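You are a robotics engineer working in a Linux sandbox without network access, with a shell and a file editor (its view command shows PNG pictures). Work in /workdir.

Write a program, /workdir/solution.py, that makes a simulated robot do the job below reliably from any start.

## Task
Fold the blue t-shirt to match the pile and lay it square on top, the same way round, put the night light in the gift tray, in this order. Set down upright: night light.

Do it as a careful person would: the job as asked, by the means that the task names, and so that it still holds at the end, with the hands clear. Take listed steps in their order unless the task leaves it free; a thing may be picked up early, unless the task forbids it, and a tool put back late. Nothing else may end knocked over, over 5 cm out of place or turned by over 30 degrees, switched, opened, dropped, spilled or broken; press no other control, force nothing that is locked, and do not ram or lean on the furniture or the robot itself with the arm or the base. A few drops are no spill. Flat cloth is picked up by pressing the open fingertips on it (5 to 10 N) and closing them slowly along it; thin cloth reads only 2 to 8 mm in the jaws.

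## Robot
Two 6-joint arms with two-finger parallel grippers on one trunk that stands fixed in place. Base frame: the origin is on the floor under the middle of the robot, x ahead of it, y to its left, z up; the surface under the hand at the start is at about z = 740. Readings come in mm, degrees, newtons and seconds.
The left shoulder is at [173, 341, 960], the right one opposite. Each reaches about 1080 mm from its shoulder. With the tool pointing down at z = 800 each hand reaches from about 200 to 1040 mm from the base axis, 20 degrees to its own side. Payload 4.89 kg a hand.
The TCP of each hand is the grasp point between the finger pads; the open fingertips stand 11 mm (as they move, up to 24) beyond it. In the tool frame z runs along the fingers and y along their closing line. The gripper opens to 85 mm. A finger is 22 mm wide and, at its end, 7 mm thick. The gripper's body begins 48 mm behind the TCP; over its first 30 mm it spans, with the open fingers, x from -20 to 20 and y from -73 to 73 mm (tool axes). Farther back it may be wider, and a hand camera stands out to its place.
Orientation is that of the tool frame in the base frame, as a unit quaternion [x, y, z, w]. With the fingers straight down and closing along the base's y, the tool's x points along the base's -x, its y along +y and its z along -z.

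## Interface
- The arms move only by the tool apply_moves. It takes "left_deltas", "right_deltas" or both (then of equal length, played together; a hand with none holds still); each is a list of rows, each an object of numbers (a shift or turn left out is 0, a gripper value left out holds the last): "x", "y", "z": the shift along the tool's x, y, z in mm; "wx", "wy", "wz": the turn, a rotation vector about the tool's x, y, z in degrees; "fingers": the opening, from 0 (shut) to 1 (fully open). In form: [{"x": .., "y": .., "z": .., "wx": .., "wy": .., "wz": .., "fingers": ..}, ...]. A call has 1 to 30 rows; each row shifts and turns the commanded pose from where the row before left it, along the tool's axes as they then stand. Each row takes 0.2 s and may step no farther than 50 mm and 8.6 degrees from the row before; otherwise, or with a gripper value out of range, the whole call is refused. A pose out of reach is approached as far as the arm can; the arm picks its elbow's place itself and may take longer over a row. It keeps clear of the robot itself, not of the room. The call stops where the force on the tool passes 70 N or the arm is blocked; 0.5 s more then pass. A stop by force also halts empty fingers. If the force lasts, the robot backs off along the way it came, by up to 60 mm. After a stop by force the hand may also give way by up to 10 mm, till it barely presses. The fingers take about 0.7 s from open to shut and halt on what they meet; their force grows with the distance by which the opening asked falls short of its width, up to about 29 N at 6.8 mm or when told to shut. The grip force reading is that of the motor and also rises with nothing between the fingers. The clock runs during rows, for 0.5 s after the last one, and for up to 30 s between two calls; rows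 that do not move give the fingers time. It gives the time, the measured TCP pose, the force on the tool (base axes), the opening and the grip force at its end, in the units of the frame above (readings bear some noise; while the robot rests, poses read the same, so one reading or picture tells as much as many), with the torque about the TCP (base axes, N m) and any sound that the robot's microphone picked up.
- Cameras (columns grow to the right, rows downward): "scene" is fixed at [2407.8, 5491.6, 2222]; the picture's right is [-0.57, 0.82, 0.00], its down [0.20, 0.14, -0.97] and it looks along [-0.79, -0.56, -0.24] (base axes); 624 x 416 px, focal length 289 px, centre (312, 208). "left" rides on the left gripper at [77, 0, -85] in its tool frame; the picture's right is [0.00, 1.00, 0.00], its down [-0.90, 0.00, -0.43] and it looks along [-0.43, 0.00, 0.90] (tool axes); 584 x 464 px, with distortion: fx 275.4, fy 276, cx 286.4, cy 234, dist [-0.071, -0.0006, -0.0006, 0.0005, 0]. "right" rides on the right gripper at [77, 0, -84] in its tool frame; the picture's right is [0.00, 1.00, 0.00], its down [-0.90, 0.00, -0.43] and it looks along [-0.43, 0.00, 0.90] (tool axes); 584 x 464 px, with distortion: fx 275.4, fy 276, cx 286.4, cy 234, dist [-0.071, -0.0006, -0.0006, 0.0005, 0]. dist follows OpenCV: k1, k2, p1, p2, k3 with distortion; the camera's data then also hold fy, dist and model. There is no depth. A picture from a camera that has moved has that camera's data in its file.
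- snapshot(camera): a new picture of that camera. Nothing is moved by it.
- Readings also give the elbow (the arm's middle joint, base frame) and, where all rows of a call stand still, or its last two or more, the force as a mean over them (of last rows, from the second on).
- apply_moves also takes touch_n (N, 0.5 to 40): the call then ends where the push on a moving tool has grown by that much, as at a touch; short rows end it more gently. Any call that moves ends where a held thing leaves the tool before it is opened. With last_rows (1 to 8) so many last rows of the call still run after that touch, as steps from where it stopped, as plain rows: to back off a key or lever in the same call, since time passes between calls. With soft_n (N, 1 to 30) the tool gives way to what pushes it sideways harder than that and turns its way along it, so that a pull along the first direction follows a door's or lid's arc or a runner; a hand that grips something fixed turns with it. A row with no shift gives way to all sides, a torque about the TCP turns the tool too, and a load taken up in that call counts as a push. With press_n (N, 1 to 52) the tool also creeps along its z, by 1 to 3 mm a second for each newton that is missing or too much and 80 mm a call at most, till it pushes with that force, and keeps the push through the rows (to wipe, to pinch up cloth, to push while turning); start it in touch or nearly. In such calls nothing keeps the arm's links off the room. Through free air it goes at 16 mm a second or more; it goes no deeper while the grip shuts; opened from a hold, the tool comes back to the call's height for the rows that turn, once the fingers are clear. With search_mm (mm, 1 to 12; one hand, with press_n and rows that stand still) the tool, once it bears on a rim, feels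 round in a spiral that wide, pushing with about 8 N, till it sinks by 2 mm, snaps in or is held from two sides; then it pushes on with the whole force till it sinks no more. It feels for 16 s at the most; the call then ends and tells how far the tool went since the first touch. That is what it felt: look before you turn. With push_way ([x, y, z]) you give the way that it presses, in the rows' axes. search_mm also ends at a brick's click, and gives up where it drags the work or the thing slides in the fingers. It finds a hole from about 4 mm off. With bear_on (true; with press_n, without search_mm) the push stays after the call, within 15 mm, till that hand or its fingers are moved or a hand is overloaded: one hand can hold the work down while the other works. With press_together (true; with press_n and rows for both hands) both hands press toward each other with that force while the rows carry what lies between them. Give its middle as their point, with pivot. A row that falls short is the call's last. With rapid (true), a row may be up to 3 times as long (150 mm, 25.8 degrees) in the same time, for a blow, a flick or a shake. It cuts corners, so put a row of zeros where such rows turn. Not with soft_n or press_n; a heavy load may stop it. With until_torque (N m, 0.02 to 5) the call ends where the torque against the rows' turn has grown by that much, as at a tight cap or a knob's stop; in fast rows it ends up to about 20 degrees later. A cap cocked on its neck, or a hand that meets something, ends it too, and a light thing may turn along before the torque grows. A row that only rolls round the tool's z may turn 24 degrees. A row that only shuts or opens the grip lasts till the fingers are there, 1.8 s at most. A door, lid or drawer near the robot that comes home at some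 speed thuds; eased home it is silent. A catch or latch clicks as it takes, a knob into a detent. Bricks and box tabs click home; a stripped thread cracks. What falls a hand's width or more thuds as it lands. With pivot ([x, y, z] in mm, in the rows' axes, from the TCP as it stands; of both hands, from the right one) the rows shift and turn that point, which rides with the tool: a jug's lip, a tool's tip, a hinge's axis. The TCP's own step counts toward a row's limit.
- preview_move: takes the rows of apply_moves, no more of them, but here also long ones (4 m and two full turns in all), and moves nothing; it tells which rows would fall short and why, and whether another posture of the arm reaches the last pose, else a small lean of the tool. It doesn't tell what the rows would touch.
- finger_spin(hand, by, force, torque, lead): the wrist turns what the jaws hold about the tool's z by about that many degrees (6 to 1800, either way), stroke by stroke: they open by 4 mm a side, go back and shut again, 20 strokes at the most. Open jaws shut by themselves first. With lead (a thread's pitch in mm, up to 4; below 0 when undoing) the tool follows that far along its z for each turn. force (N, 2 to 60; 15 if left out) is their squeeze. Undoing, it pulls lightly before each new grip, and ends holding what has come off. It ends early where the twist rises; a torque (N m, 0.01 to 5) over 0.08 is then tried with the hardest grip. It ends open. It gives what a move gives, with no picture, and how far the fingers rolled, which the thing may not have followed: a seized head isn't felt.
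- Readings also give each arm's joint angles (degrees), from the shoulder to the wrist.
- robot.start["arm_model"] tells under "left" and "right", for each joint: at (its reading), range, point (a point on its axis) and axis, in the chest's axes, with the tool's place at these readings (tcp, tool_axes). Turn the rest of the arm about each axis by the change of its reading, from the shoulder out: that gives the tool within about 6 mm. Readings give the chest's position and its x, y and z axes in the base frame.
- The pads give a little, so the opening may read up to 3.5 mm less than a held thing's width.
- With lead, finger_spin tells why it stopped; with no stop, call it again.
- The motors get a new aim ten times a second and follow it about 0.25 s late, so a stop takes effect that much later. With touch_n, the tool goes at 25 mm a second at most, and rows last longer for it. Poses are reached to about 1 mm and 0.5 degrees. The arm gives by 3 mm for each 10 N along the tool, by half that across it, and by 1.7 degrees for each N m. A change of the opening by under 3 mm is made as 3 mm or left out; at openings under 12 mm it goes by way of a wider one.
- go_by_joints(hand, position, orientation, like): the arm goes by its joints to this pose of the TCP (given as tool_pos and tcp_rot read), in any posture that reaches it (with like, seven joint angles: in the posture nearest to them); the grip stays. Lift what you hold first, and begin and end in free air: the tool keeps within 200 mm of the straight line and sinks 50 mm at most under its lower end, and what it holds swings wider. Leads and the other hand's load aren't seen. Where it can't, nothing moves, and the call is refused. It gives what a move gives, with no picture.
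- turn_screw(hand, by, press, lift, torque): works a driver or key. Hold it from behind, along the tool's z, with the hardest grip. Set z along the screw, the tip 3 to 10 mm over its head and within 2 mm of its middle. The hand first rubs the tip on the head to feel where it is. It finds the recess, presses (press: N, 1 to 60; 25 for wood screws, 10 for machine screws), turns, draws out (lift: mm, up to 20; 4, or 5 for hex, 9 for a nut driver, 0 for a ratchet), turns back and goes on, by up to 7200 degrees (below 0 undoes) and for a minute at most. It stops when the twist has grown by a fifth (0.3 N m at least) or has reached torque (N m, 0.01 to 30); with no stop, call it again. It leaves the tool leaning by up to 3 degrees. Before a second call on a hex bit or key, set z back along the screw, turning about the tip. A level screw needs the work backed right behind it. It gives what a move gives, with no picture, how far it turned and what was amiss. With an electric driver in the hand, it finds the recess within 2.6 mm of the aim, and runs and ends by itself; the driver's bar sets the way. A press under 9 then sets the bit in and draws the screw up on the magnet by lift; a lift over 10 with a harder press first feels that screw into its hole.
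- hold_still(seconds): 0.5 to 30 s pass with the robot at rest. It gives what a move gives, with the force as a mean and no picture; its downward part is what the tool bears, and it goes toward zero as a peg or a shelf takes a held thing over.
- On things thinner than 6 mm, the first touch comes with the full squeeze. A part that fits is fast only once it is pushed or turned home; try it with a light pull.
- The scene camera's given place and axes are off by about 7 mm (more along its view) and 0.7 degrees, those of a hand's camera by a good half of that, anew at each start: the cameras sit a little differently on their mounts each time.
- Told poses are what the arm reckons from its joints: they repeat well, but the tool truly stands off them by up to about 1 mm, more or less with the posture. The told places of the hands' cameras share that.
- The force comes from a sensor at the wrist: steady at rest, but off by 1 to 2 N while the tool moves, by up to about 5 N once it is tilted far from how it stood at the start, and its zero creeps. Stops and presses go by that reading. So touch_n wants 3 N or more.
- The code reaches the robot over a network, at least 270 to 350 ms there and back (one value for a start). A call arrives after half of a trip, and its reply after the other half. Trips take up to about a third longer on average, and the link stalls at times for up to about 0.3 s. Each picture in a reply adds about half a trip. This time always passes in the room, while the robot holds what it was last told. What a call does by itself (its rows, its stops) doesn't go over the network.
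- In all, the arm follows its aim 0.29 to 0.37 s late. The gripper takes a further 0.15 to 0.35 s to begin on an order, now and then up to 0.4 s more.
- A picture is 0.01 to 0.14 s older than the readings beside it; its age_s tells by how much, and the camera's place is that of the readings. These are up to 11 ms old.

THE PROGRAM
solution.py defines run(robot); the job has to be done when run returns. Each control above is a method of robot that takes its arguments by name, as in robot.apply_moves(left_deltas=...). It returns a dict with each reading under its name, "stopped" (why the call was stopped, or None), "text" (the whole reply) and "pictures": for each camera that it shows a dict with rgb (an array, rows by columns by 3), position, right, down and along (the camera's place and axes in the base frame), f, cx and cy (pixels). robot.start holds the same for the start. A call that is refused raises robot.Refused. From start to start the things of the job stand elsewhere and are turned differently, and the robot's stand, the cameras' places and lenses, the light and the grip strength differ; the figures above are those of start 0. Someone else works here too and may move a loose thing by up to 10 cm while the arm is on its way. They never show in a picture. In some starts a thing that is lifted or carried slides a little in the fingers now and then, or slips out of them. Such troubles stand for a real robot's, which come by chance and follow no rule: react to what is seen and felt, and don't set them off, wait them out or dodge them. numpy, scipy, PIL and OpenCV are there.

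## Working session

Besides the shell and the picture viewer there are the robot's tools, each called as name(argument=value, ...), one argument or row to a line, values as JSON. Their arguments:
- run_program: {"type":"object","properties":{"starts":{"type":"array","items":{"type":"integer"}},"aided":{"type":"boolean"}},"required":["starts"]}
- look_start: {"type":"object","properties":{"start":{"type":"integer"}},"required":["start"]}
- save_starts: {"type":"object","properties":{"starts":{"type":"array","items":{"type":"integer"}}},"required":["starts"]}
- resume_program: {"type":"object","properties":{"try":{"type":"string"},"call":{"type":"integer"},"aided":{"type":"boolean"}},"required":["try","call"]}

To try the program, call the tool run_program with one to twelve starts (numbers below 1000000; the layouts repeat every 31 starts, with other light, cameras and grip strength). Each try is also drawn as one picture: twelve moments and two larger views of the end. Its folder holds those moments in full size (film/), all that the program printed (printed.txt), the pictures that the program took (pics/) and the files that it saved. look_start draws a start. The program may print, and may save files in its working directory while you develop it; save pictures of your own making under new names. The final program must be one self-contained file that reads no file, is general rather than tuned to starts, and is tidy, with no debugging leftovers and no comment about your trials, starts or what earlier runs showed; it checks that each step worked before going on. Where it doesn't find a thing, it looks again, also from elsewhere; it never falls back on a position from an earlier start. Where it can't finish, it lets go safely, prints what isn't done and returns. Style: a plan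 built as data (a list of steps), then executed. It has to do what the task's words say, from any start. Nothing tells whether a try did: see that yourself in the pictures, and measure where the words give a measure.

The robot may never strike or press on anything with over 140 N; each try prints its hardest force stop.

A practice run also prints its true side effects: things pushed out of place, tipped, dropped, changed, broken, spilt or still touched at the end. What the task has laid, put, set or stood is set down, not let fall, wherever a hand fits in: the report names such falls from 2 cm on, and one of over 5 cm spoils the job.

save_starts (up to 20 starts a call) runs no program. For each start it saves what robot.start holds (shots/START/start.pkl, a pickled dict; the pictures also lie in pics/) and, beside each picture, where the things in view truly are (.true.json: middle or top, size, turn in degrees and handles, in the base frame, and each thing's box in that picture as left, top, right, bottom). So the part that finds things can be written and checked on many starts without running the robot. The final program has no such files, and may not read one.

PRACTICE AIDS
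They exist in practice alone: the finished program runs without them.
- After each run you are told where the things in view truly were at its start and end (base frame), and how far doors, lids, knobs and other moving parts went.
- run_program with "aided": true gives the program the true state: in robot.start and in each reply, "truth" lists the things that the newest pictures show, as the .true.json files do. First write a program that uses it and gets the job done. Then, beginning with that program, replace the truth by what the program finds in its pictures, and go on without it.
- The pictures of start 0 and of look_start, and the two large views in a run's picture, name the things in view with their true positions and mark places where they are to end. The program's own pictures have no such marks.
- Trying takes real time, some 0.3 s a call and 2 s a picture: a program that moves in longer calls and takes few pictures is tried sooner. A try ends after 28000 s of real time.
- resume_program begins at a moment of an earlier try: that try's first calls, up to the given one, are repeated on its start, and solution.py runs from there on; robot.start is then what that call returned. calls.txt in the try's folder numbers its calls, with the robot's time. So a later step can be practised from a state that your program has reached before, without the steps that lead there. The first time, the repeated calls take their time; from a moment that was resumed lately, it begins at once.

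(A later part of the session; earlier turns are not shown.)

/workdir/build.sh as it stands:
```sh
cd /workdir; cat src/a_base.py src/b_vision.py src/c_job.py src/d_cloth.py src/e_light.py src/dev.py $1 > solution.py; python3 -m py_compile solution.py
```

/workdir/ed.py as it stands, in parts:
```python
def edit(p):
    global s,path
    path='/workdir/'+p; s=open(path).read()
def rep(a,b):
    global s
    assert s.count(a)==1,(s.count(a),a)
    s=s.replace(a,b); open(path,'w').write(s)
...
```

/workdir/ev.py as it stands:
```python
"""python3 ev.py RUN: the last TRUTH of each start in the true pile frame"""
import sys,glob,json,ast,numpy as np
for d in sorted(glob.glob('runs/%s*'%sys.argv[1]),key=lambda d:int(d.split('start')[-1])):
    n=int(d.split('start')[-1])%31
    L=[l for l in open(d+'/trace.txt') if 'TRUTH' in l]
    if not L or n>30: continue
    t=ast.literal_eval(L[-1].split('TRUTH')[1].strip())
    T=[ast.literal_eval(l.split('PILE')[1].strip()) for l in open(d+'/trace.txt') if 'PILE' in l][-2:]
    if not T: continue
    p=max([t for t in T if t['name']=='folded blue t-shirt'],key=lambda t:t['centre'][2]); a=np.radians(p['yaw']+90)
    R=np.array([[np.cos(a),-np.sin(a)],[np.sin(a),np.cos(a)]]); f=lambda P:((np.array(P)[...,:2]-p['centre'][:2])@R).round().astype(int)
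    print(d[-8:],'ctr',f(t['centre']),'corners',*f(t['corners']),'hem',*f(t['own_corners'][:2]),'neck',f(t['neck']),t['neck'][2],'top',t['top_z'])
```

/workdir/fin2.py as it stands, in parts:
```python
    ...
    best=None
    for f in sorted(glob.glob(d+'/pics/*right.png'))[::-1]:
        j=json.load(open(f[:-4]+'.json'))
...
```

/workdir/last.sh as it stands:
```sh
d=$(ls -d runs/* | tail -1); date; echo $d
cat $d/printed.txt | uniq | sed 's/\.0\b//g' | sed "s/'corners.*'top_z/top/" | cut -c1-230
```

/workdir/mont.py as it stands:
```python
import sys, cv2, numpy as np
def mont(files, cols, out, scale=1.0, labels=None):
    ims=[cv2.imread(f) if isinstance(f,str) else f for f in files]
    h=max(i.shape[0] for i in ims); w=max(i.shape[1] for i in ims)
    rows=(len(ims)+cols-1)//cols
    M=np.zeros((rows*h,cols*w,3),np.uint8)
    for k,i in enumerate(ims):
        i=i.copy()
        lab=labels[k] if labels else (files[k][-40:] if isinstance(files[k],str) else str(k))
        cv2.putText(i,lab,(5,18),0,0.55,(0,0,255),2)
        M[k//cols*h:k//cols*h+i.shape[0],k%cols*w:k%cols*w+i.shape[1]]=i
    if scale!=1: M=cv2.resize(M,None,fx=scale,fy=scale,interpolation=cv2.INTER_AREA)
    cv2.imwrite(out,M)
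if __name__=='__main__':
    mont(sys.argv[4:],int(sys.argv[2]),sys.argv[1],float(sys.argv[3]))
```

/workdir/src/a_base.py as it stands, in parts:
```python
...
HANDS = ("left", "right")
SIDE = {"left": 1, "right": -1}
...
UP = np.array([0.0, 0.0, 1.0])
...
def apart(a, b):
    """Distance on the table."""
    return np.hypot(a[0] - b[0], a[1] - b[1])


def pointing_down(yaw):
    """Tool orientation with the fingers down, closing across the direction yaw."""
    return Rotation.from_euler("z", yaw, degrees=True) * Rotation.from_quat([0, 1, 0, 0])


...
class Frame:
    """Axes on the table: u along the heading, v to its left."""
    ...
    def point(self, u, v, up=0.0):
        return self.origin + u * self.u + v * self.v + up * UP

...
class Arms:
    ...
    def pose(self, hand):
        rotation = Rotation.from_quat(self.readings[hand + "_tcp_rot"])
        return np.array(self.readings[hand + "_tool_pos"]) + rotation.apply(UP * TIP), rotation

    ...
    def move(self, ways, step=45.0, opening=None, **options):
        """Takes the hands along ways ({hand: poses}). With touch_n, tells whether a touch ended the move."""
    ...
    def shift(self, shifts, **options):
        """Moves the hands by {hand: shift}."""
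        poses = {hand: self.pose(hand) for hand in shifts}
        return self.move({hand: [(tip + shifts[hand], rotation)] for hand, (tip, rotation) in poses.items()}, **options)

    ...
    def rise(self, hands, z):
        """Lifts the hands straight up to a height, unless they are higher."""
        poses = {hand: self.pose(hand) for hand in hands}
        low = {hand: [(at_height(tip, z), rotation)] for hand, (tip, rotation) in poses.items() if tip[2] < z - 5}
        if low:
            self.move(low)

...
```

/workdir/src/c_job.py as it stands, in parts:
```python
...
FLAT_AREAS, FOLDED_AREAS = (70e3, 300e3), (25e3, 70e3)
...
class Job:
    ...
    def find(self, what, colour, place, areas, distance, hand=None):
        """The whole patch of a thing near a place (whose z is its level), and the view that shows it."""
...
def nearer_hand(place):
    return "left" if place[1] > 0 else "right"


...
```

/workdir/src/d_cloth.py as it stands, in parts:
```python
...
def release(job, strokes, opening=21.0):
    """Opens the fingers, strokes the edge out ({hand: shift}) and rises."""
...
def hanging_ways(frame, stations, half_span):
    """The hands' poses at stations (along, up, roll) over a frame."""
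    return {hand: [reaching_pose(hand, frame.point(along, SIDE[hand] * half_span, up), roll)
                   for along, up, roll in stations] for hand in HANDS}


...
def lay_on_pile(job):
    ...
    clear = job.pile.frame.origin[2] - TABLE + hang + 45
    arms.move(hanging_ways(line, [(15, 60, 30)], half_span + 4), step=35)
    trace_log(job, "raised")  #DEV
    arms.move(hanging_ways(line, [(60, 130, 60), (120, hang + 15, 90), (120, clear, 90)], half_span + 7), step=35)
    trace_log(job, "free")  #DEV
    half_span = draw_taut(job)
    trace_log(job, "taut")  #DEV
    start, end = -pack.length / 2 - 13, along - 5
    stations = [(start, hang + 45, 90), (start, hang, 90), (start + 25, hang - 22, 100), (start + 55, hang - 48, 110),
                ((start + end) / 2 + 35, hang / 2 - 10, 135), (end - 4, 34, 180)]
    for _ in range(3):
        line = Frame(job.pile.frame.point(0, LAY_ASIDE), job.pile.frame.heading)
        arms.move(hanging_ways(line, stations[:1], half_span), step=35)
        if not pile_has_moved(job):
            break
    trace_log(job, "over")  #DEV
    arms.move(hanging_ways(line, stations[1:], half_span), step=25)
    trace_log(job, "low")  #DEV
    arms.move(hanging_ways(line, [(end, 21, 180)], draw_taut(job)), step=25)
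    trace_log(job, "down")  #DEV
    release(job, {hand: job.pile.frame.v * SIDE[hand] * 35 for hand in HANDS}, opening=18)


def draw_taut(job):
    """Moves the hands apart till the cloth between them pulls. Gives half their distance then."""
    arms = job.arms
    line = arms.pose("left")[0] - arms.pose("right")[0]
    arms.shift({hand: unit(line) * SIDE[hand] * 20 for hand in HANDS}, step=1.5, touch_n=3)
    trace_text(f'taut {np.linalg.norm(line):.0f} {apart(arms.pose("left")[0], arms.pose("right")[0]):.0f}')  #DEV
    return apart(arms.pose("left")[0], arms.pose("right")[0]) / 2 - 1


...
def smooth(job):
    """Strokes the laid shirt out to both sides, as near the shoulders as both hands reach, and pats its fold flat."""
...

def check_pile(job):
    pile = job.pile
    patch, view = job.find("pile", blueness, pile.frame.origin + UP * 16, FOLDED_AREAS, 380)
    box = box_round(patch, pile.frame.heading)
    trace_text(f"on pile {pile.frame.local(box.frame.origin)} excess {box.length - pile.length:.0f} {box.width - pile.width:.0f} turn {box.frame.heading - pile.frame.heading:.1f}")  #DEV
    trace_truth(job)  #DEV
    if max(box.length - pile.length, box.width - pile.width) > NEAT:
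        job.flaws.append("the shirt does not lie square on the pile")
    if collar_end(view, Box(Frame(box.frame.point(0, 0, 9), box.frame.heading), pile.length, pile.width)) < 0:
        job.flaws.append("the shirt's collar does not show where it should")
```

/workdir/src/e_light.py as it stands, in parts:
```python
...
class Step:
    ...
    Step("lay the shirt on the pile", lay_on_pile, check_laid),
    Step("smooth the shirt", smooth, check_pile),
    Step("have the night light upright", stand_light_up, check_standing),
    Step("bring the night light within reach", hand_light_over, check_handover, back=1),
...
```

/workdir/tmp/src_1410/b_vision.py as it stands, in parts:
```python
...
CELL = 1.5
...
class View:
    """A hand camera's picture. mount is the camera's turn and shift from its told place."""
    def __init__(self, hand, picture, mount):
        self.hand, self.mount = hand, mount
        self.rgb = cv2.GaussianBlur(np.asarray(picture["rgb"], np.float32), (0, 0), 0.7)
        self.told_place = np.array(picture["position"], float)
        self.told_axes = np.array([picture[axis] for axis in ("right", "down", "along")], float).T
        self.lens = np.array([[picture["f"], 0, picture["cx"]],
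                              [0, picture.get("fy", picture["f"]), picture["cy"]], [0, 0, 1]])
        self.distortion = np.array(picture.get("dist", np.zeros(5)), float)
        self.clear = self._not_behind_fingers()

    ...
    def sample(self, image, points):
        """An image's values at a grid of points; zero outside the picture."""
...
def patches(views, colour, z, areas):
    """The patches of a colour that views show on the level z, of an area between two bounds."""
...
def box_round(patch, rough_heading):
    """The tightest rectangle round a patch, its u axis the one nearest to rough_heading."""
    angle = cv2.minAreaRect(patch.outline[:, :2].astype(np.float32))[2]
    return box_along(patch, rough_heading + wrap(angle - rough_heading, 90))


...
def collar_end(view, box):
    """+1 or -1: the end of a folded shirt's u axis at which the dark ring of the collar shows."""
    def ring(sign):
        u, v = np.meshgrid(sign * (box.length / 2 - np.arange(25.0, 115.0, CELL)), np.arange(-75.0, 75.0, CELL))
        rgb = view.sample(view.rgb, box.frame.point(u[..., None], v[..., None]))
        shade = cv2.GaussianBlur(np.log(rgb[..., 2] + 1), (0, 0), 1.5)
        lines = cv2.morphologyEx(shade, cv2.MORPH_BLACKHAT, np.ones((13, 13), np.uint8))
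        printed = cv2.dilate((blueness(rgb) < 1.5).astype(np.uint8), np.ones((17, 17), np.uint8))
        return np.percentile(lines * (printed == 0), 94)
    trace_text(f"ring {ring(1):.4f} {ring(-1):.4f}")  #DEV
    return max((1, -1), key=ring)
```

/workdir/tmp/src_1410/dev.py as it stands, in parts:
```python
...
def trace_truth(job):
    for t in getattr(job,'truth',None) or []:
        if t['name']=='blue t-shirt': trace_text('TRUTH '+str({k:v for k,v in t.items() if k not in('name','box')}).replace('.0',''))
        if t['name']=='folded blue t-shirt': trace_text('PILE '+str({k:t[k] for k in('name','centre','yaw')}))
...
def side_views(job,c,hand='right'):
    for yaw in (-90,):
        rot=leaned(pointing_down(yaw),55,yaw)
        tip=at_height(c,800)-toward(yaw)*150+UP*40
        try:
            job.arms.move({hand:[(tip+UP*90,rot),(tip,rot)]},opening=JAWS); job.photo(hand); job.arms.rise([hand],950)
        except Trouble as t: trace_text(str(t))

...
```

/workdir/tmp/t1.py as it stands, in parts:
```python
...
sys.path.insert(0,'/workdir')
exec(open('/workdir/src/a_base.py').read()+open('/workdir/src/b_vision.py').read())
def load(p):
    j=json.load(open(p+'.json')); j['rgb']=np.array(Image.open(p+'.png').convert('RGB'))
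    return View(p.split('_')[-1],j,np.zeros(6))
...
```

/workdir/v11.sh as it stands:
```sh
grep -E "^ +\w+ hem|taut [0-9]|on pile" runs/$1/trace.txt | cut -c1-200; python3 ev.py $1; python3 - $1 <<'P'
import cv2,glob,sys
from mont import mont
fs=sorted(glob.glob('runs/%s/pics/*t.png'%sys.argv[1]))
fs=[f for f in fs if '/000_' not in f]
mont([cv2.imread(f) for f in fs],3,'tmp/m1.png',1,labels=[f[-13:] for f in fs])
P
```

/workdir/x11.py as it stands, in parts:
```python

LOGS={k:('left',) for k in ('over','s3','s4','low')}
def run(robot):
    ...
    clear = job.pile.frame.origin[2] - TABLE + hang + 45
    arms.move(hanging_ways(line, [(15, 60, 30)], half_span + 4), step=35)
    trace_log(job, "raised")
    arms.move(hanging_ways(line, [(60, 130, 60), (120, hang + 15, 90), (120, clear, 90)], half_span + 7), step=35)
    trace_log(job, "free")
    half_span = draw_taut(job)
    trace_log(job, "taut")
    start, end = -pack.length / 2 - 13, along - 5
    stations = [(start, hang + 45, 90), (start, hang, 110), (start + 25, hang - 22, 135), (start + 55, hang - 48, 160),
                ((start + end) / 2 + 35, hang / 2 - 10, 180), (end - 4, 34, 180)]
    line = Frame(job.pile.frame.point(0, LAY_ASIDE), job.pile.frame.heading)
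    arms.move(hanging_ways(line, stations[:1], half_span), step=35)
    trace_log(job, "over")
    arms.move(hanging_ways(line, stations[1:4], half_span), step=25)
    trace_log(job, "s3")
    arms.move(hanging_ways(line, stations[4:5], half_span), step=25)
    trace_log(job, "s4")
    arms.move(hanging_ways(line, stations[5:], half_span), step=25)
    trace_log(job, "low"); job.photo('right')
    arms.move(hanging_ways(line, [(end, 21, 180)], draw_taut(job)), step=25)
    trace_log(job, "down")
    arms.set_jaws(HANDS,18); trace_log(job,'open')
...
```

View /workdir/tmp/m1.png

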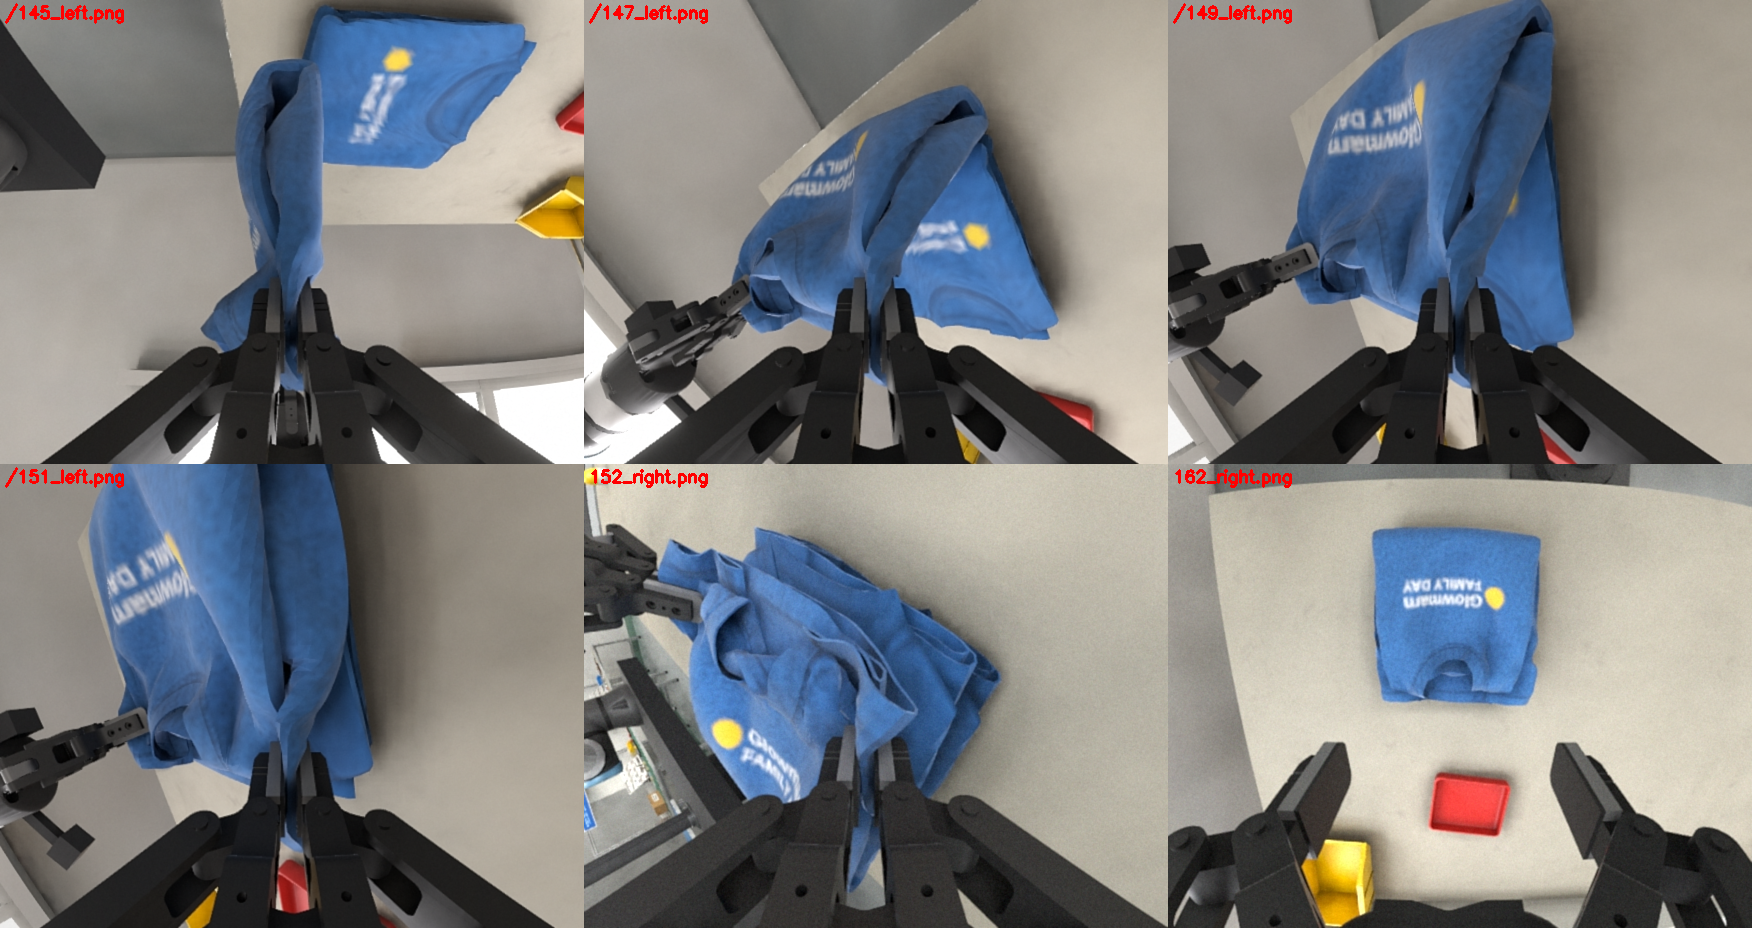

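```bash
cd /workdir && python3 - <<'E'
s=open('x11.py').read()
a=s.index("    stations = [(start"); b=s.index("    line = Frame(job.pile")
s=s[:a]+"""    stations = [(start, hang + 45, 90), (start, hang, 90), (start + 25, hang - 22, 100), (start + 55, hang - 48, 110),
                ((start + end) / 2 + 35, hang / 2 - 10, 135), (end - 4, 34, 180)]
"""+s[b:]
a=s.index("    arms.move(hanging_ways(line, stations[1:4]"); b=s.index("MOUNTS=")
s=s[:a]+"""    arms.move(hanging_ways(line, stations[1:], half_span), step=25)
    arms.move(hanging_ways(line, [(end, 21, 180)], draw_taut(job)), step=25)
    release(job, {hand: job.pile.frame.v * SIDE[hand] * 35 for hand in HANDS}, opening=18)
    smooth(job)
    check_pile(job); side_views(job,job.pile.frame.origin)
    frame=job.pile.frame; hand='right'
    for up in (26,21,17):
        grip=pointing_down(frame.heading)
        arms.move({hand:[(frame.point(45,0,u),grip) for u in (70,up)]},opening=0)
        for u in (75,105,135):
            arms.move({hand:[(frame.point(u,0,up),grip)]},step=8)
        arms.rise([hand],frame.origin[2]+70)
        check_pile(job)
    side_views(job,job.pile.frame.origin)
"""+s[b:]
s=s.replace("('over','s3','s4','low')","()")
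open('x11.py','w').write(s)
E
bash build.sh x11.py
```

```text
(no output)
```

resume_program(
  try="052_start49",
  call=109,
  aided=true,
)

```text
start 49: the program ran to its end; ended at 381 s after 67 calls; force stops 0; side effects: none; picture: runs/055_start49/film.png
truly, at the start (base frame, mm): blue t-shirt middle [722.0, 17.0, 742.0], its own corners (two of the hem, then the upper outer ends) [[474.0, -180.0, 742.0], [452.0, 184.0, 742.0], [832.0, 299.0, 743.0], [865.0, -249.0, 743.0]], the middle of its top edge [946.0, 31.0, 742.0], 100% lying open; night light middle [724.0, 392.0, 768.0], turned 164.0 degrees; works tray top [907.0, -409.0, 744.0], turned -98.0 degrees; folded blue t-shirt middle [595.0, -433.0, 771.0], turned -93.0 degrees; folded blue t-shirt middle [592.0, -445.0, 750.0], turned -96.0 degrees
truly, at the end (base frame, mm): blue t-shirt middle [585.0, -431.0, 794.0], its own corners (two of the hem, then the upper outer ends) [[705.0, -390.0, 792.0], [698.0, -472.0, 791.0], [554.0, -402.0, 786.0], [551.0, -453.0, 790.0]], the middle of its top edge [681.0, -439.0, 787.0], 27% lying open; works tray top [907.0, -409.0, 744.0], turned -98.0 degrees; folded blue t-shirt middle [595.0, -433.0, 771.0], turned -93.0 degrees; folded blue t-shirt middle [592.0, -445.0, 750.0], turned -96.0 degrees; gift tray middle [907.0, -409.0, 751.0], turned -98.0 degrees
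```

```bash
cd /workdir && bash v11.sh 055_start49; awk '/on pile/{p=1} p' runs/055_start49/trace.txt | grep -vE "PILE|look<" | sed -E "s/'corners.*'top_z/top/; s/'own_corners.*'neck/neck/" | cut -c1-150
```

```text
   taut 156 164
   taut 162 165
   on pile [2.3 1.2] excess -13 16 turn 1.5
   on pile [1.9 1.5] excess -13 17 turn 1.1
   on pile [1.7 2.2] excess -14 19 turn 0.8
   on pile [1.8 2.5] excess -12 17 turn 1.3
_start49 ctr [-10   1] corners [112 -99] [110 111] [-106  100] [-103 -104] hem [108  49] [105 -34] neck [86 -1] 787 top 824
   on pile [2.3 1.2] excess -13 16 turn 1.5
   TRUTH {'centre': [584, -432, 794], top': 824, neck': [678, -437, 788]}
   ring 0.1 0.0
 330.1 r 544 side_views<<module>    | R [ 592. -287.  839.] F[ 0.  0. -1.] w84.7 g0  
 332.4 r 548 rise<side_views        | R [ 593. -288.  951.] F[ 0.  0. -2.] w84.7 g0  
 336.4 r 553 <module><_run_code     | R [ 636. -439.  801.] F[ 0.  0. -0.] w0.0 g28  
 338.3 r 561 <module><_run_code     | R [ 667. -441.  801.] F[-0.  0.  0.] w0.0 g28  
 340.1 r 572 <module><_run_code     | R [ 697. -443.  801.] F[ 0.  1. -1.] w0.0 g28  
 341.9 r 574 <module><_run_code     | R [ 727. -445.  801.] F[-0. -0. -1.] w0.0 g28  
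 343.1 r 575 rise<<module>          | R [ 727. -445.  845.] F[ 0.  0. -1.] w0.0 g28  
 344.3 r 577 rise<look              | R [ 727. -445.  870.] F[ 1.  0. -2.] w0.0 g28  
   on pile [1.9 1.5] excess -13 17 turn 1.1
   TRUTH {'centre': [584, -432, 794], top': 824, neck': [681, -436, 788]}
   ring 0.1 0.0
 349.6 r 586 <module><_run_code     | R [ 636. -438.  796.] F[ 0. -0. -0.] w0.0 g30  
 351.4 r 599 <module><_run_code     | R [ 667. -441.  796.] F[-0.  0. -0.] w0.0 g30  
 353.3 r 611 <module><_run_code     | R [ 698. -443.  796.] F[-0.  0. -0.] w0.0 g31  
 355.1 r 621 <module><_run_code     | R [ 727. -444.  797.] F[-0.  0. -0.] w0.0 g30  
 356.7 r 623 rise<<module>          | R [ 727. -444.  845.] F[ 0.  0. -1.] w0.0 g30  
 357.9 r 624 rise<look              | R [ 727. -444.  870.] F[ 0.  0. -1.] w0.0 g30  
   on pile [1.7 2.2] excess -14 19 turn 0.8
   TRUTH {'centre': [585, -432, 794], top': 824, neck': [680, -439, 787]}
   ring 0.0 0.0
 363.8 r 637 <module><_run_code     | R [ 636. -439.  792.] F[-0.  0. -0.] w0.0 g32  
 365.6 r 651 <module><_run_code     | R [ 667. -440.  792.] F[-1.  1. -0.] w0.0 g31  
 367.5 r 663 <module><_run_code     | R [ 697. -442.  792.] F[-0.  0. -0.] w0.0 g32  
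 369.3 r 673 <module><_run_code     | R [ 727. -445.  792.] F[-0.  0. -0.] w0.0 g31  
 370.7 r 674 rise<<module>          | R [ 727. -445.  846.] F[ 0.  0. -1.] w0.0 g32  
 371.9 r 676 rise<look              | R [ 728. -445.  869.] F[ 0.  0. -1.] w0.0 g31  
   on pile [1.8 2.5] excess -12 17 turn 1.3
   TRUTH {'centre': [585, -431, 794], top': 824, neck': [681, -439, 787]}
   ring 0.0 0.0
 379.1 r 684 side_views<<module>    | R [ 592. -286.  841.] F[ 0.  0. -1.] w85.0 g0  
 381.3 r 687 rise<side_views        | R [ 592. -286.  950.] F[-0.  0. -1.] w85.0 g0  
```

View /workdir/tmp/m1.png

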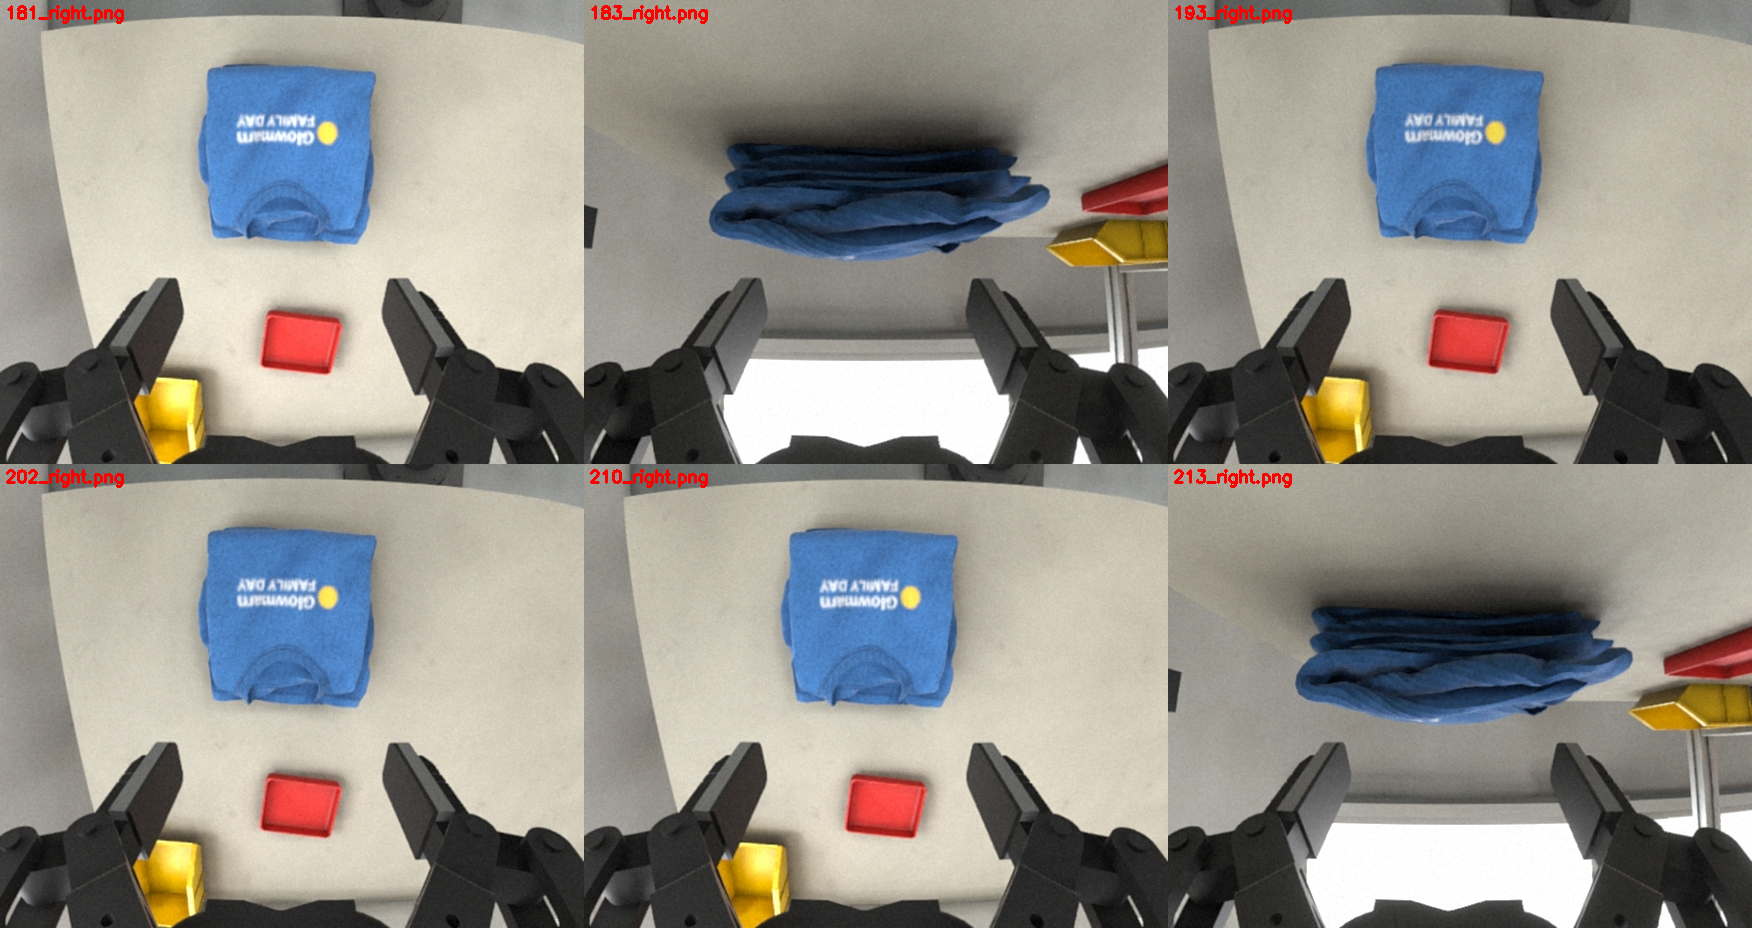

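```bash
cd /workdir && python3 - <<'E'
s=open('x11.py').read()
a=s.index("    smooth(job)\n"); b=s.index("MOUNTS=")
s=s[:a]+"""    smooth(job)
    check_pile(job)
    frame=job.pile.frame; hand='right'; grip=pointing_down(frame.heading)
    for across in (-38, 38):
        arms.move({hand: [(frame.point(5, across, up), grip) for up in (70, 28)]}, opening=70)
        arms.move({hand: [(frame.point(5, across, 4), grip)]}, step=2, touch_n=5)
        arms.rise([hand], frame.origin[2] + 70)
    check_pile(job); side_views(job,job.pile.frame.origin)
    arms.move({hand:[(frame.point(55,0,u),grip) for u in (70,22)]},opening=0)
    arms.move({hand: [(frame.point(55, 0, 2), grip)]}, step=1.5, touch_n=3)
    up=arms.pose(hand)[0][2]-frame.origin[2]+2
    for u in (55,75,95,115,135):
        arms.move({hand:[(frame.point(u,0,up),grip)]},step=8)
    arms.rise([hand],frame.origin[2]+70)
    check_pile(job)
"""+s[b:]
open('x11.py','w').write(s)
E
bash build.sh x11.py
```

```text
(no output)
```

resume_program(
  try="052_start49",
  call=109,
  aided=true,
)

```text
start 49: the program ran to its end; ended at 368 s after 58 calls; force stops 0; side effects: none; picture: runs/056_start49/film.png
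truly, at the start (base frame, mm): blue t-shirt middle [722.0, 17.0, 742.0], its own corners (two of the hem, then the upper outer ends) [[474.0, -180.0, 742.0], [452.0, 184.0, 742.0], [832.0, 299.0, 743.0], [865.0, -249.0, 743.0]], the middle of its top edge [946.0, 31.0, 742.0], 100% lying open; night light middle [724.0, 392.0, 768.0], turned 164.0 degrees; works tray top [907.0, -409.0, 744.0], turned -98.0 degrees; folded blue t-shirt middle [595.0, -433.0, 771.0], turned -93.0 degrees; folded blue t-shirt middle [592.0, -445.0, 750.0], turned -96.0 degrees
truly, at the end (base frame, mm): blue t-shirt middle [585.0, -431.0, 794.0], its own corners (two of the hem, then the upper outer ends) [[704.0, -390.0, 792.0], [698.0, -472.0, 791.0], [551.0, -405.0, 786.0], [552.0, -453.0, 791.0]], the middle of its top edge [680.0, -439.0, 787.0], 27% lying open; works tray top [907.0, -409.0, 744.0], turned -98.0 degrees; folded blue t-shirt middle [595.0, -433.0, 771.0], turned -93.0 degrees; folded blue t-shirt middle [592.0, -445.0, 750.0], turned -96.0 degrees; gift tray middle [907.0, -409.0, 751.0], turned -98.0 degrees
```

```bash
cd /workdir && bash v11.sh 056_start49; awk '/on pile/{p=1} p' runs/056_start49/trace.txt | grep -vE "PILE|look<" | sed -E "s/'corners.*'top_z/top/; s/'own_corners.*'neck/neck/" | cut -c1-130
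```

```text
   taut 157 164
   taut 163 165
   on pile [1.1 4.8] excess -13 12 turn 0.4
   on pile [1.1 4.3] excess -14 14 turn 0.2
   on pile [2.  4.7] excess -15 14 turn 0.6
_start49 ctr [-10   1] corners [112 -99] [110 111] [-106  101] [ -98 -101] hem [107  49] [105 -34] neck [85 -2] 787 top 823
   on pile [1.1 4.8] excess -13 12 turn 0.4
   TRUTH {'centre': [584, -431, 794], top': 823, neck': [666, -439, 788]}
   ring 0.1 0.0
 325.4 r 593 <module><_run_code     | R [ 595. -475.  803.] F[ 0.  0. -0.] w70.3 g0  
 328.9 r 614 <module><_run_code     | R [ 595. -475.  784.] F[-0. -0.  3.] w70.3 g1 {'touch_n': 5} stopped in row 12 (right hand):
 330.2 r 621 rise<<module>          | R [ 595. -475.  844.] F[-0.  0. -1.] w70.0 g0  
 332.0 r 624 <module><_run_code     | R [ 599. -399.  802.] F[-0. -0. -0.] w70.0 g0  
 335.7 r 644 <module><_run_code     | R [ 599. -398.  783.] F[-0.  0.  3.] w70.3 g1 {'touch_n': 5} stopped in row 12 (right hand):
 337.0 r 651 rise<<module>          | R [ 599. -398.  844.] F[ 0. -0. -2.] w70.0 g0  
 338.2 r 651 rise<look              | R [ 600. -398.  869.] F[ 0.  0. -1.] w70.0 g0  
   on pile [1.1 4.3] excess -14 14 turn 0.2
   TRUTH {'centre': [584, -431, 794], top': 822, neck': [666, -439, 788]}
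   ring 0.1 0.0
 345.7 r 657 side_views<<module>    | R [ 592. -286.  840.] F[ 0.  0. -1.] w85.0 g0  
 347.9 r 660 rise<side_views        | R [ 592. -287.  951.] F[ 0.  0. -1.] w85.0 g0  
 352.1 r 665 <module><_run_code     | R [ 647. -439.  796.] F[ 0.  0. -0.] w0.0 g28  
 354.6 r 679 <module><_run_code     | R [ 647. -439.  789.] F[0. 0. 2.] w0.0 g27 {'touch_n': 3} stopped in row 8 (right hand): the
 355.8 r 686 <module><_run_code     | R [ 647. -439.  790.] F[ 0. -0.  0.] w0.0 g28  
 357.4 r 696 <module><_run_code     | R [ 667. -441.  791.] F[-0.  1. -1.] w0.0 g28  
 359.0 r 706 <module><_run_code     | R [ 687. -442.  790.] F[-0. -0. -0.] w0.0 g28  
 360.8 r 716 <module><_run_code     | R [ 708. -443.  792.] F[-0.  0. -1.] w0.0 g28  
 362.5 r 721 <module><_run_code     | R [ 726. -444.  791.] F[-1.  0. -1.] w0.0 g28  
 363.9 r 722 rise<<module>          | R [ 727. -444.  845.] F[ 0.  0. -1.] w0.0 g27  
 365.2 r 723 rise<look              | R [ 727. -444.  870.] F[ 0. -0. -1.] w0.0 g28  
   on pile [2.  4.7] excess -15 14 turn 0.6
   TRUTH {'centre': [585, -431, 794], top': 823, neck': [680, -439, 787]}
   ring 0.1 0.0
```

View /workdir/tmp/m1.png

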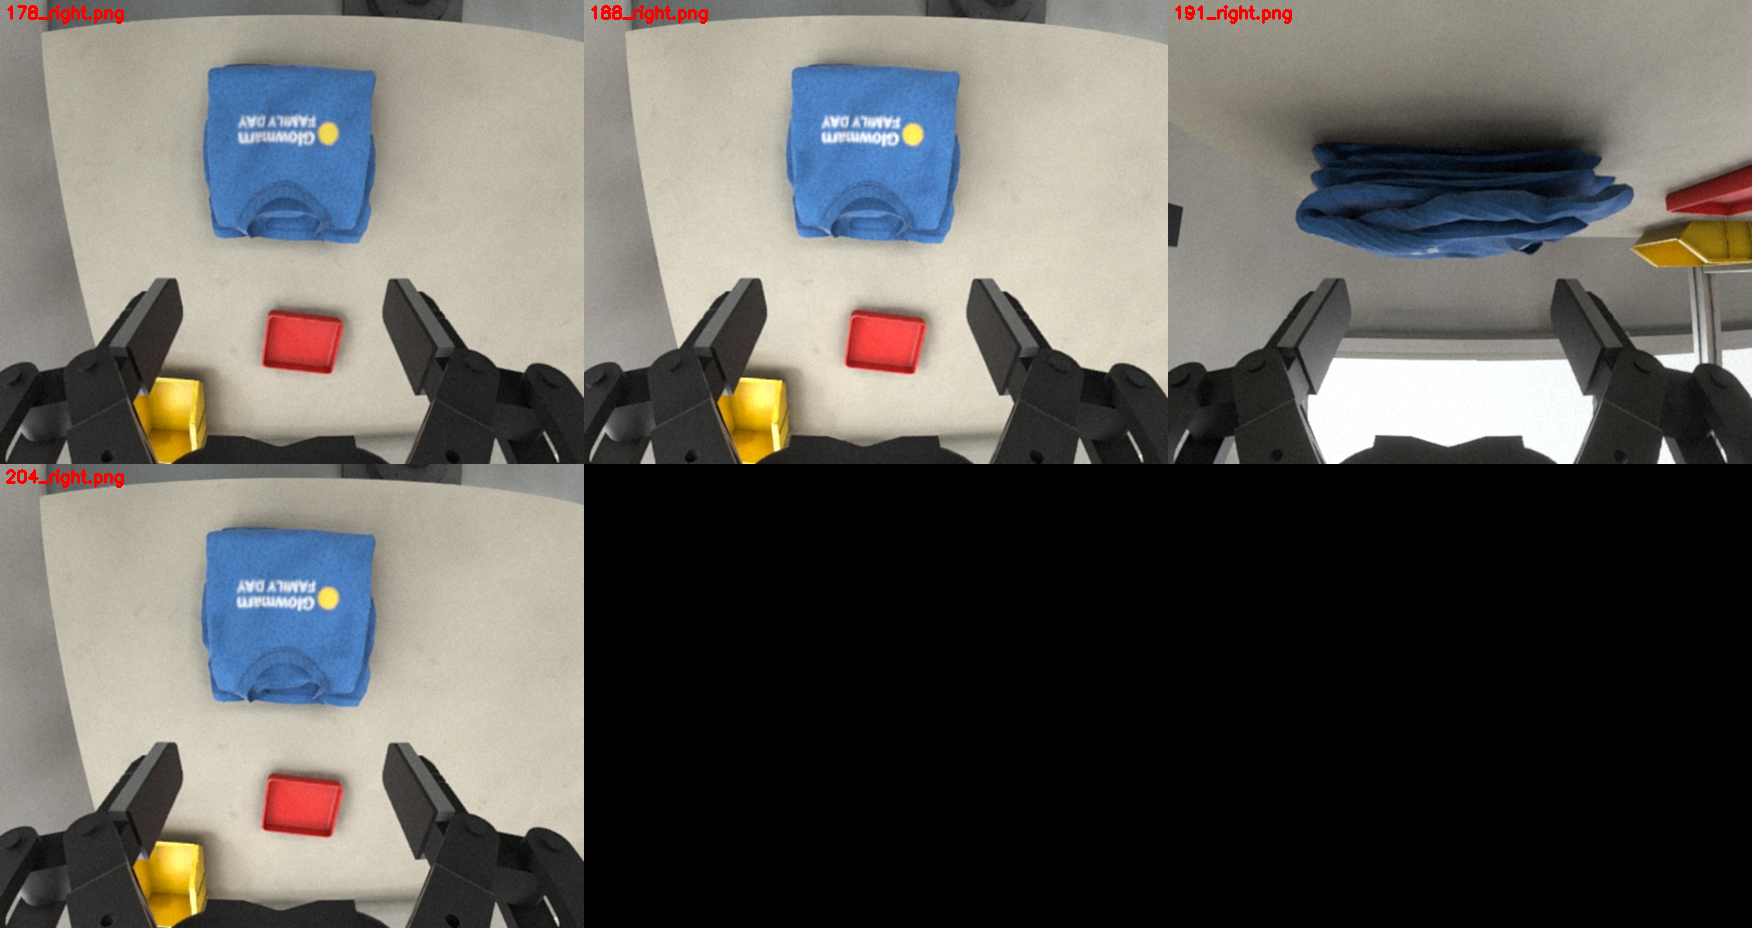

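```bash
cd /workdir && cat > t10.py <<'E'
import sys,glob,cv2,json,numpy as np,re,viz
from mont import mont
exec(open('src/a_base.py').read()+open('src/b_vision.py').read())
def trace_text(t): pass
out=[]
for d in sorted(glob.glob('runs/03[24]_*')+glob.glob('runs/04[136]_*')+glob.glob('runs/05[2-9]_*')):
    n=0
    for f in sorted(glob.glob(d+'/pics/*right.png'))[::-1]:
        j=json.load(open(f[:-4]+'.json'))
        if not(1125<j['position'][2]<1200 and j['position'][1]<-250): continue
        v=View('right',viz.load(f),np.zeros(6))
        P=[p for p in patches([v],blueness,790,(25e3,80e3)) if p.whole and apart(p.middle,j['position'])<70]
        if not P: continue
        b=box_round(P[0],0)
        u,w=np.meshgrid(np.arange(-90.,110.,CELL),np.arange(-30.,30.,CELL))
        blue=cv2.GaussianBlur(v.sample(v.rgb,b.frame.point(u[...,None],w[...,None],0))[...,2],(0,0),1.5)
        neck=blue[:,(u[0]>40)&(u[0]<100)]; body=np.median(blue[:,(u[0]<40)])
        m=np.percentile(neck,5)/body
        s=np.arange(-80,80,0.8); g=b.frame.point(70-s[:,None,None]+0*s[None,:,None],-s[None,:,None]+0*s[:,None,None],0)
        out.append((m,f[5:].replace('/pics/',' ').replace('_right.png','').replace('start',''),v.sample(v.rgb,g)[...,::-1].clip(0,255).astype('u1').copy()))
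        n+=1
        if n>=(1 if d[5:8]<'055' else 4): break
out.sort(key=lambda o:o[0])
print([round(o[0],2) for o in out])
mont([o[2] for o in out[:40]],8,'tmp/m1.png',1,labels=['%.2f %s'%o[:2] for o in out[:40]])
E
python3 t10.py
```

```text
[np.float32(0.6), np.float32(0.61), np.float32(0.65), np.float32(0.69), np.float32(0.69), np.float32(0.71), np.float32(0.71), np.float32(0.75), np.float32(0.75), np.float32(0.77), np.float32(0.77), np.float32(0.78), np.float32(0.78), np.float32(0.79), np.float32(0.79), np.float32(0.8), np.float32(0.82), np.float32(0.82), np.float32(0.82), np.float32(0.83), np.float32(0.84), np.float32(0.84), np.float32(0.84), np.float32(0.84), np.float32(0.84), np.float32(0.85), np.float32(0.85), np.float32(0.85), np.float32(0.85), np.float32(0.85), np.float32(0.85), np.float32(0.85), np.float32(0.85), np.float32(0.86), np.float32(0.86), np.float32(0.86), np.float32(0.86), np.float32(0.86), np.float32(0.86), np.float32(0.86), np.float32(0.86), np.float32(0.86), np.float32(0.86), np.float32(0.86), np.float32(0.86), np.float32(0.86), np.float32(0.86), np.float32(0.86), np.float32(0.86), np.float32(0.86), np.float32(0.86), np.float32(0.87), np.float32(0.87), np.float32(0.87), np.float32(0.87), np.float32(0.87), np.float32(0.87), np.float32(0.87), np.float32(0.87), np.float32(0.87), np.float32(0.87), np.float32(0.87), np.float32(0.87), np.float32(0.87), np.float32(0.87), np.float32(0.87), np.float32(0.88), np.float32(0.88), np.float32(0.88), np.float32(0.88), np.float32(0.88), np.float32(0.88), np.float32(0.88), np.float32(0.88), np.float32(0.88), np.float32(0.89), np.float32(0.89), np.float32(0.89), np.float32(0.89), np.float32(0.9), np.float32(0.9)]
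```

View /workdir/tmp/m1.png

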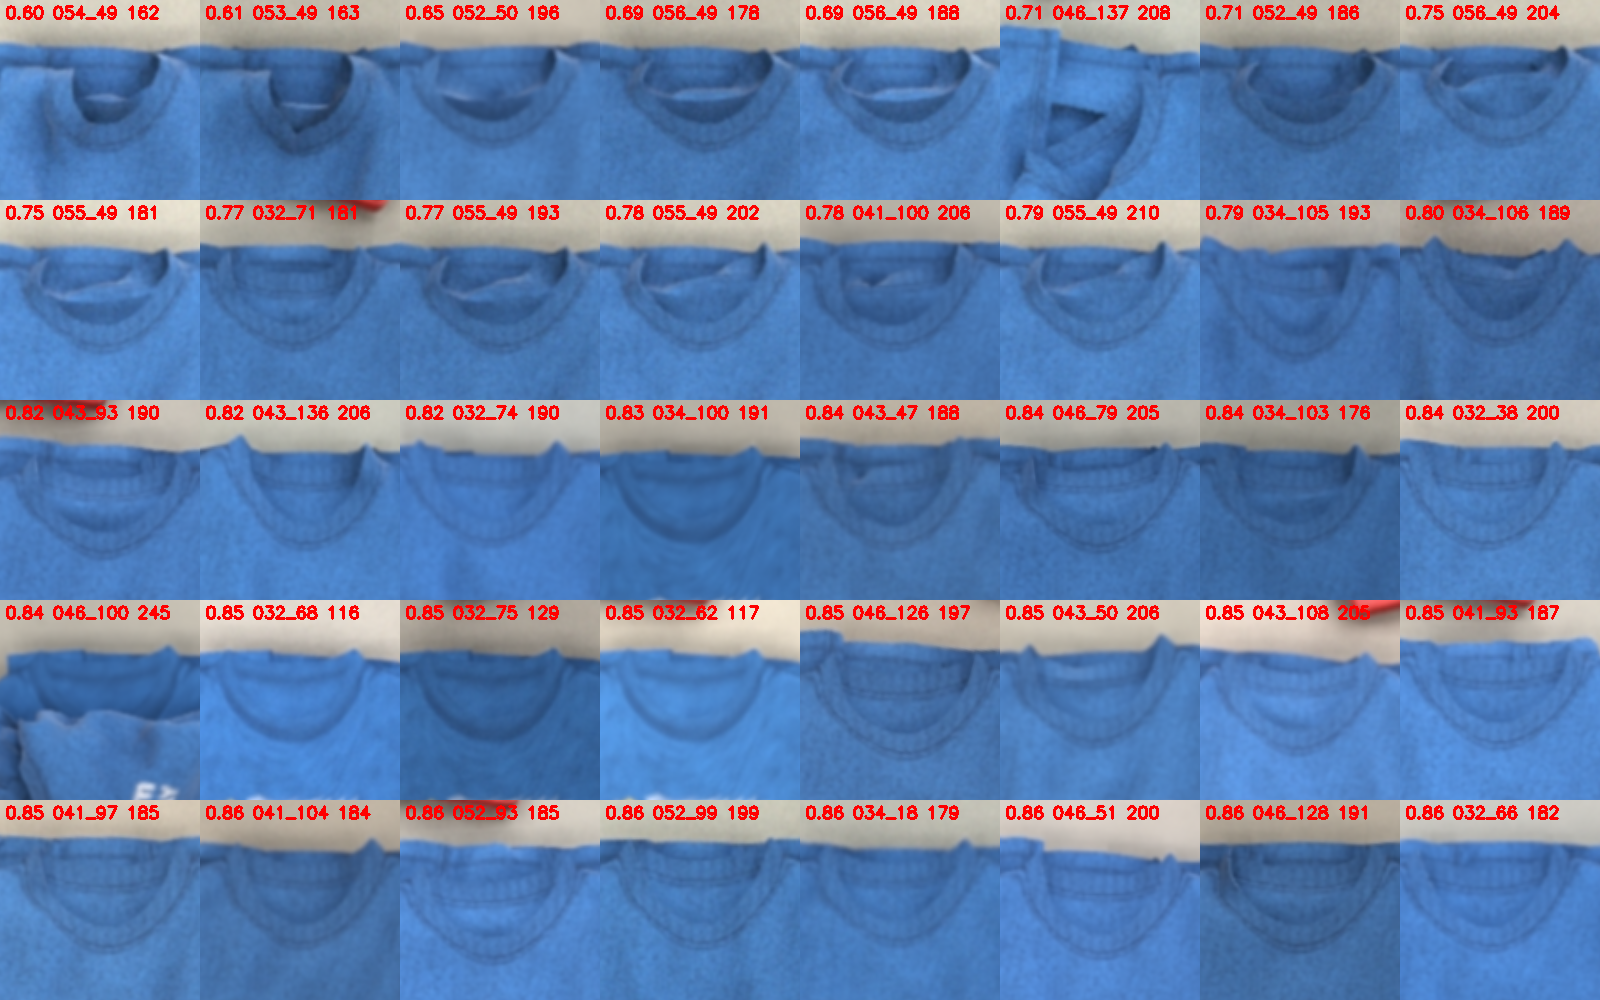

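```bash
cd /workdir && cp -r src tmp/src_1720 && python3 - <<'E'
exec(open('ed.py').read())
edit('src/b_vision.py')
rep('''    return max((1, -1), key=ring)
''','''    return max((1, -1), key=ring)


def neck_is_creased(view, frame):
    """Does a shadow lie in the neck of a folded shirt, as where the back of its collar is tucked under?"""
    def shade(start, end, share):
        u, v = np.meshgrid(np.arange(start, end, CELL), np.arange(-30.0, 30.0, CELL))
        blue = view.sample(view.rgb, frame.point(u[..., None], v[..., None]))[..., 2]
        return np.percentile(cv2.GaussianBlur(blue, (0, 0), 1.5), share)
    trace_text(f"neck shade {100 * shade(40.0, 100.0, 5) / shade(-90.0, 40.0, 50):.0f}")  #DEV
    return shade(40.0, 100.0, 5) < 0.81 * shade(-90.0, 40.0, 50)
''')
edit('src/d_cloth.py')
rep('''def check_pile(job):
    pile = job.pile
    patch, view = job.find("pile", blueness, pile.frame.origin + UP * 16, FOLDED_AREAS, 380)
    box = box_round(patch, pile.frame.heading)
''','''def look_at_pile(job):
    """The box round the pile with the shirt on it, and the view of it from above."""
    patch, view = job.find("pile", blueness, job.pile.frame.origin + UP * 16, FOLDED_AREAS, 380)
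    return box_round(patch, job.pile.frame.heading), view


def comb_collar(job):
    """If the back of the collar is tucked under, brushes it out with fingertips that barely touch."""
    box, view = look_at_pile(job)
    trace_truth(job)  #DEV
    if not neck_is_creased(view, box.frame):
        return
    arms, frame = job.arms, box.frame
    hand, grip = nearer_hand(frame.origin), pointing_down(frame.heading + 90)
    for across in (0, -20, 20):
        arms.move({hand: [(frame.point(50, across, up), grip) for up in (45, 8)]}, opening=0)
        arms.move({hand: [(frame.point(50, across, -14), grip)]}, step=1.5, touch_n=3)
        arms.shift({hand: UP * 1.5})
        arms.shift({hand: frame.u * 65}, step=5, touch_n=3)
        arms.rise([hand], frame.origin[2] + 45)


def check_pile(job):
    pile = job.pile
    box, view = look_at_pile(job)
''')
edit('src/e_light.py')
rep('''    Step("smooth the shirt", smooth, check_pile),
''','''    Step("smooth the shirt", smooth),
    Step("straighten its collar", comb_collar, check_pile),
''')
s=open('x11.py').read()
a=s.index("    smooth(job)\n"); b=s.index("MOUNTS=")
s=s[:a]+"""    smooth(job)
    comb_collar(job); comb_collar(job)
    check_pile(job); side_views(job,job.pile.frame.origin)
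"""+s[b:]
open('x11.py','w').write(s)
E
bash build.sh x11.py
```

```text
(no output)
```

resume_program(
  try="052_start49",
  call=109,
  aided=true,
)

```text
start 49: the program ran to its end; ended at 372 s after 58 calls; force stops 0; side effects: none; picture: runs/057_start49/film.png
truly, at the start (base frame, mm): blue t-shirt middle [722.0, 17.0, 742.0], its own corners (two of the hem, then the upper outer ends) [[474.0, -180.0, 742.0], [452.0, 184.0, 742.0], [832.0, 299.0, 743.0], [865.0, -249.0, 743.0]], the middle of its top edge [946.0, 31.0, 742.0], 100% lying open; night light middle [724.0, 392.0, 768.0], turned 164.0 degrees; works tray top [907.0, -409.0, 744.0], turned -98.0 degrees; folded blue t-shirt middle [595.0, -433.0, 771.0], turned -93.0 degrees; folded blue t-shirt middle [592.0, -445.0, 750.0], turned -96.0 degrees
truly, at the end (base frame, mm): blue t-shirt middle [604.0, -432.0, 796.0], its own corners (two of the hem, then the upper outer ends) [[709.0, -383.0, 791.0], [702.0, -474.0, 792.0], [563.0, -408.0, 786.0], [571.0, -454.0, 791.0]], the middle of its top edge [722.0, -444.0, 769.0], 26% lying open; works tray top [907.0, -409.0, 744.0], turned -98.0 degrees; folded blue t-shirt middle [595.0, -433.0, 771.0], turned -93.0 degrees; folded blue t-shirt middle [592.0, -445.0, 750.0], turned -96.0 degrees; gift tray middle [907.0, -409.0, 751.0], turned -98.0 degrees
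```

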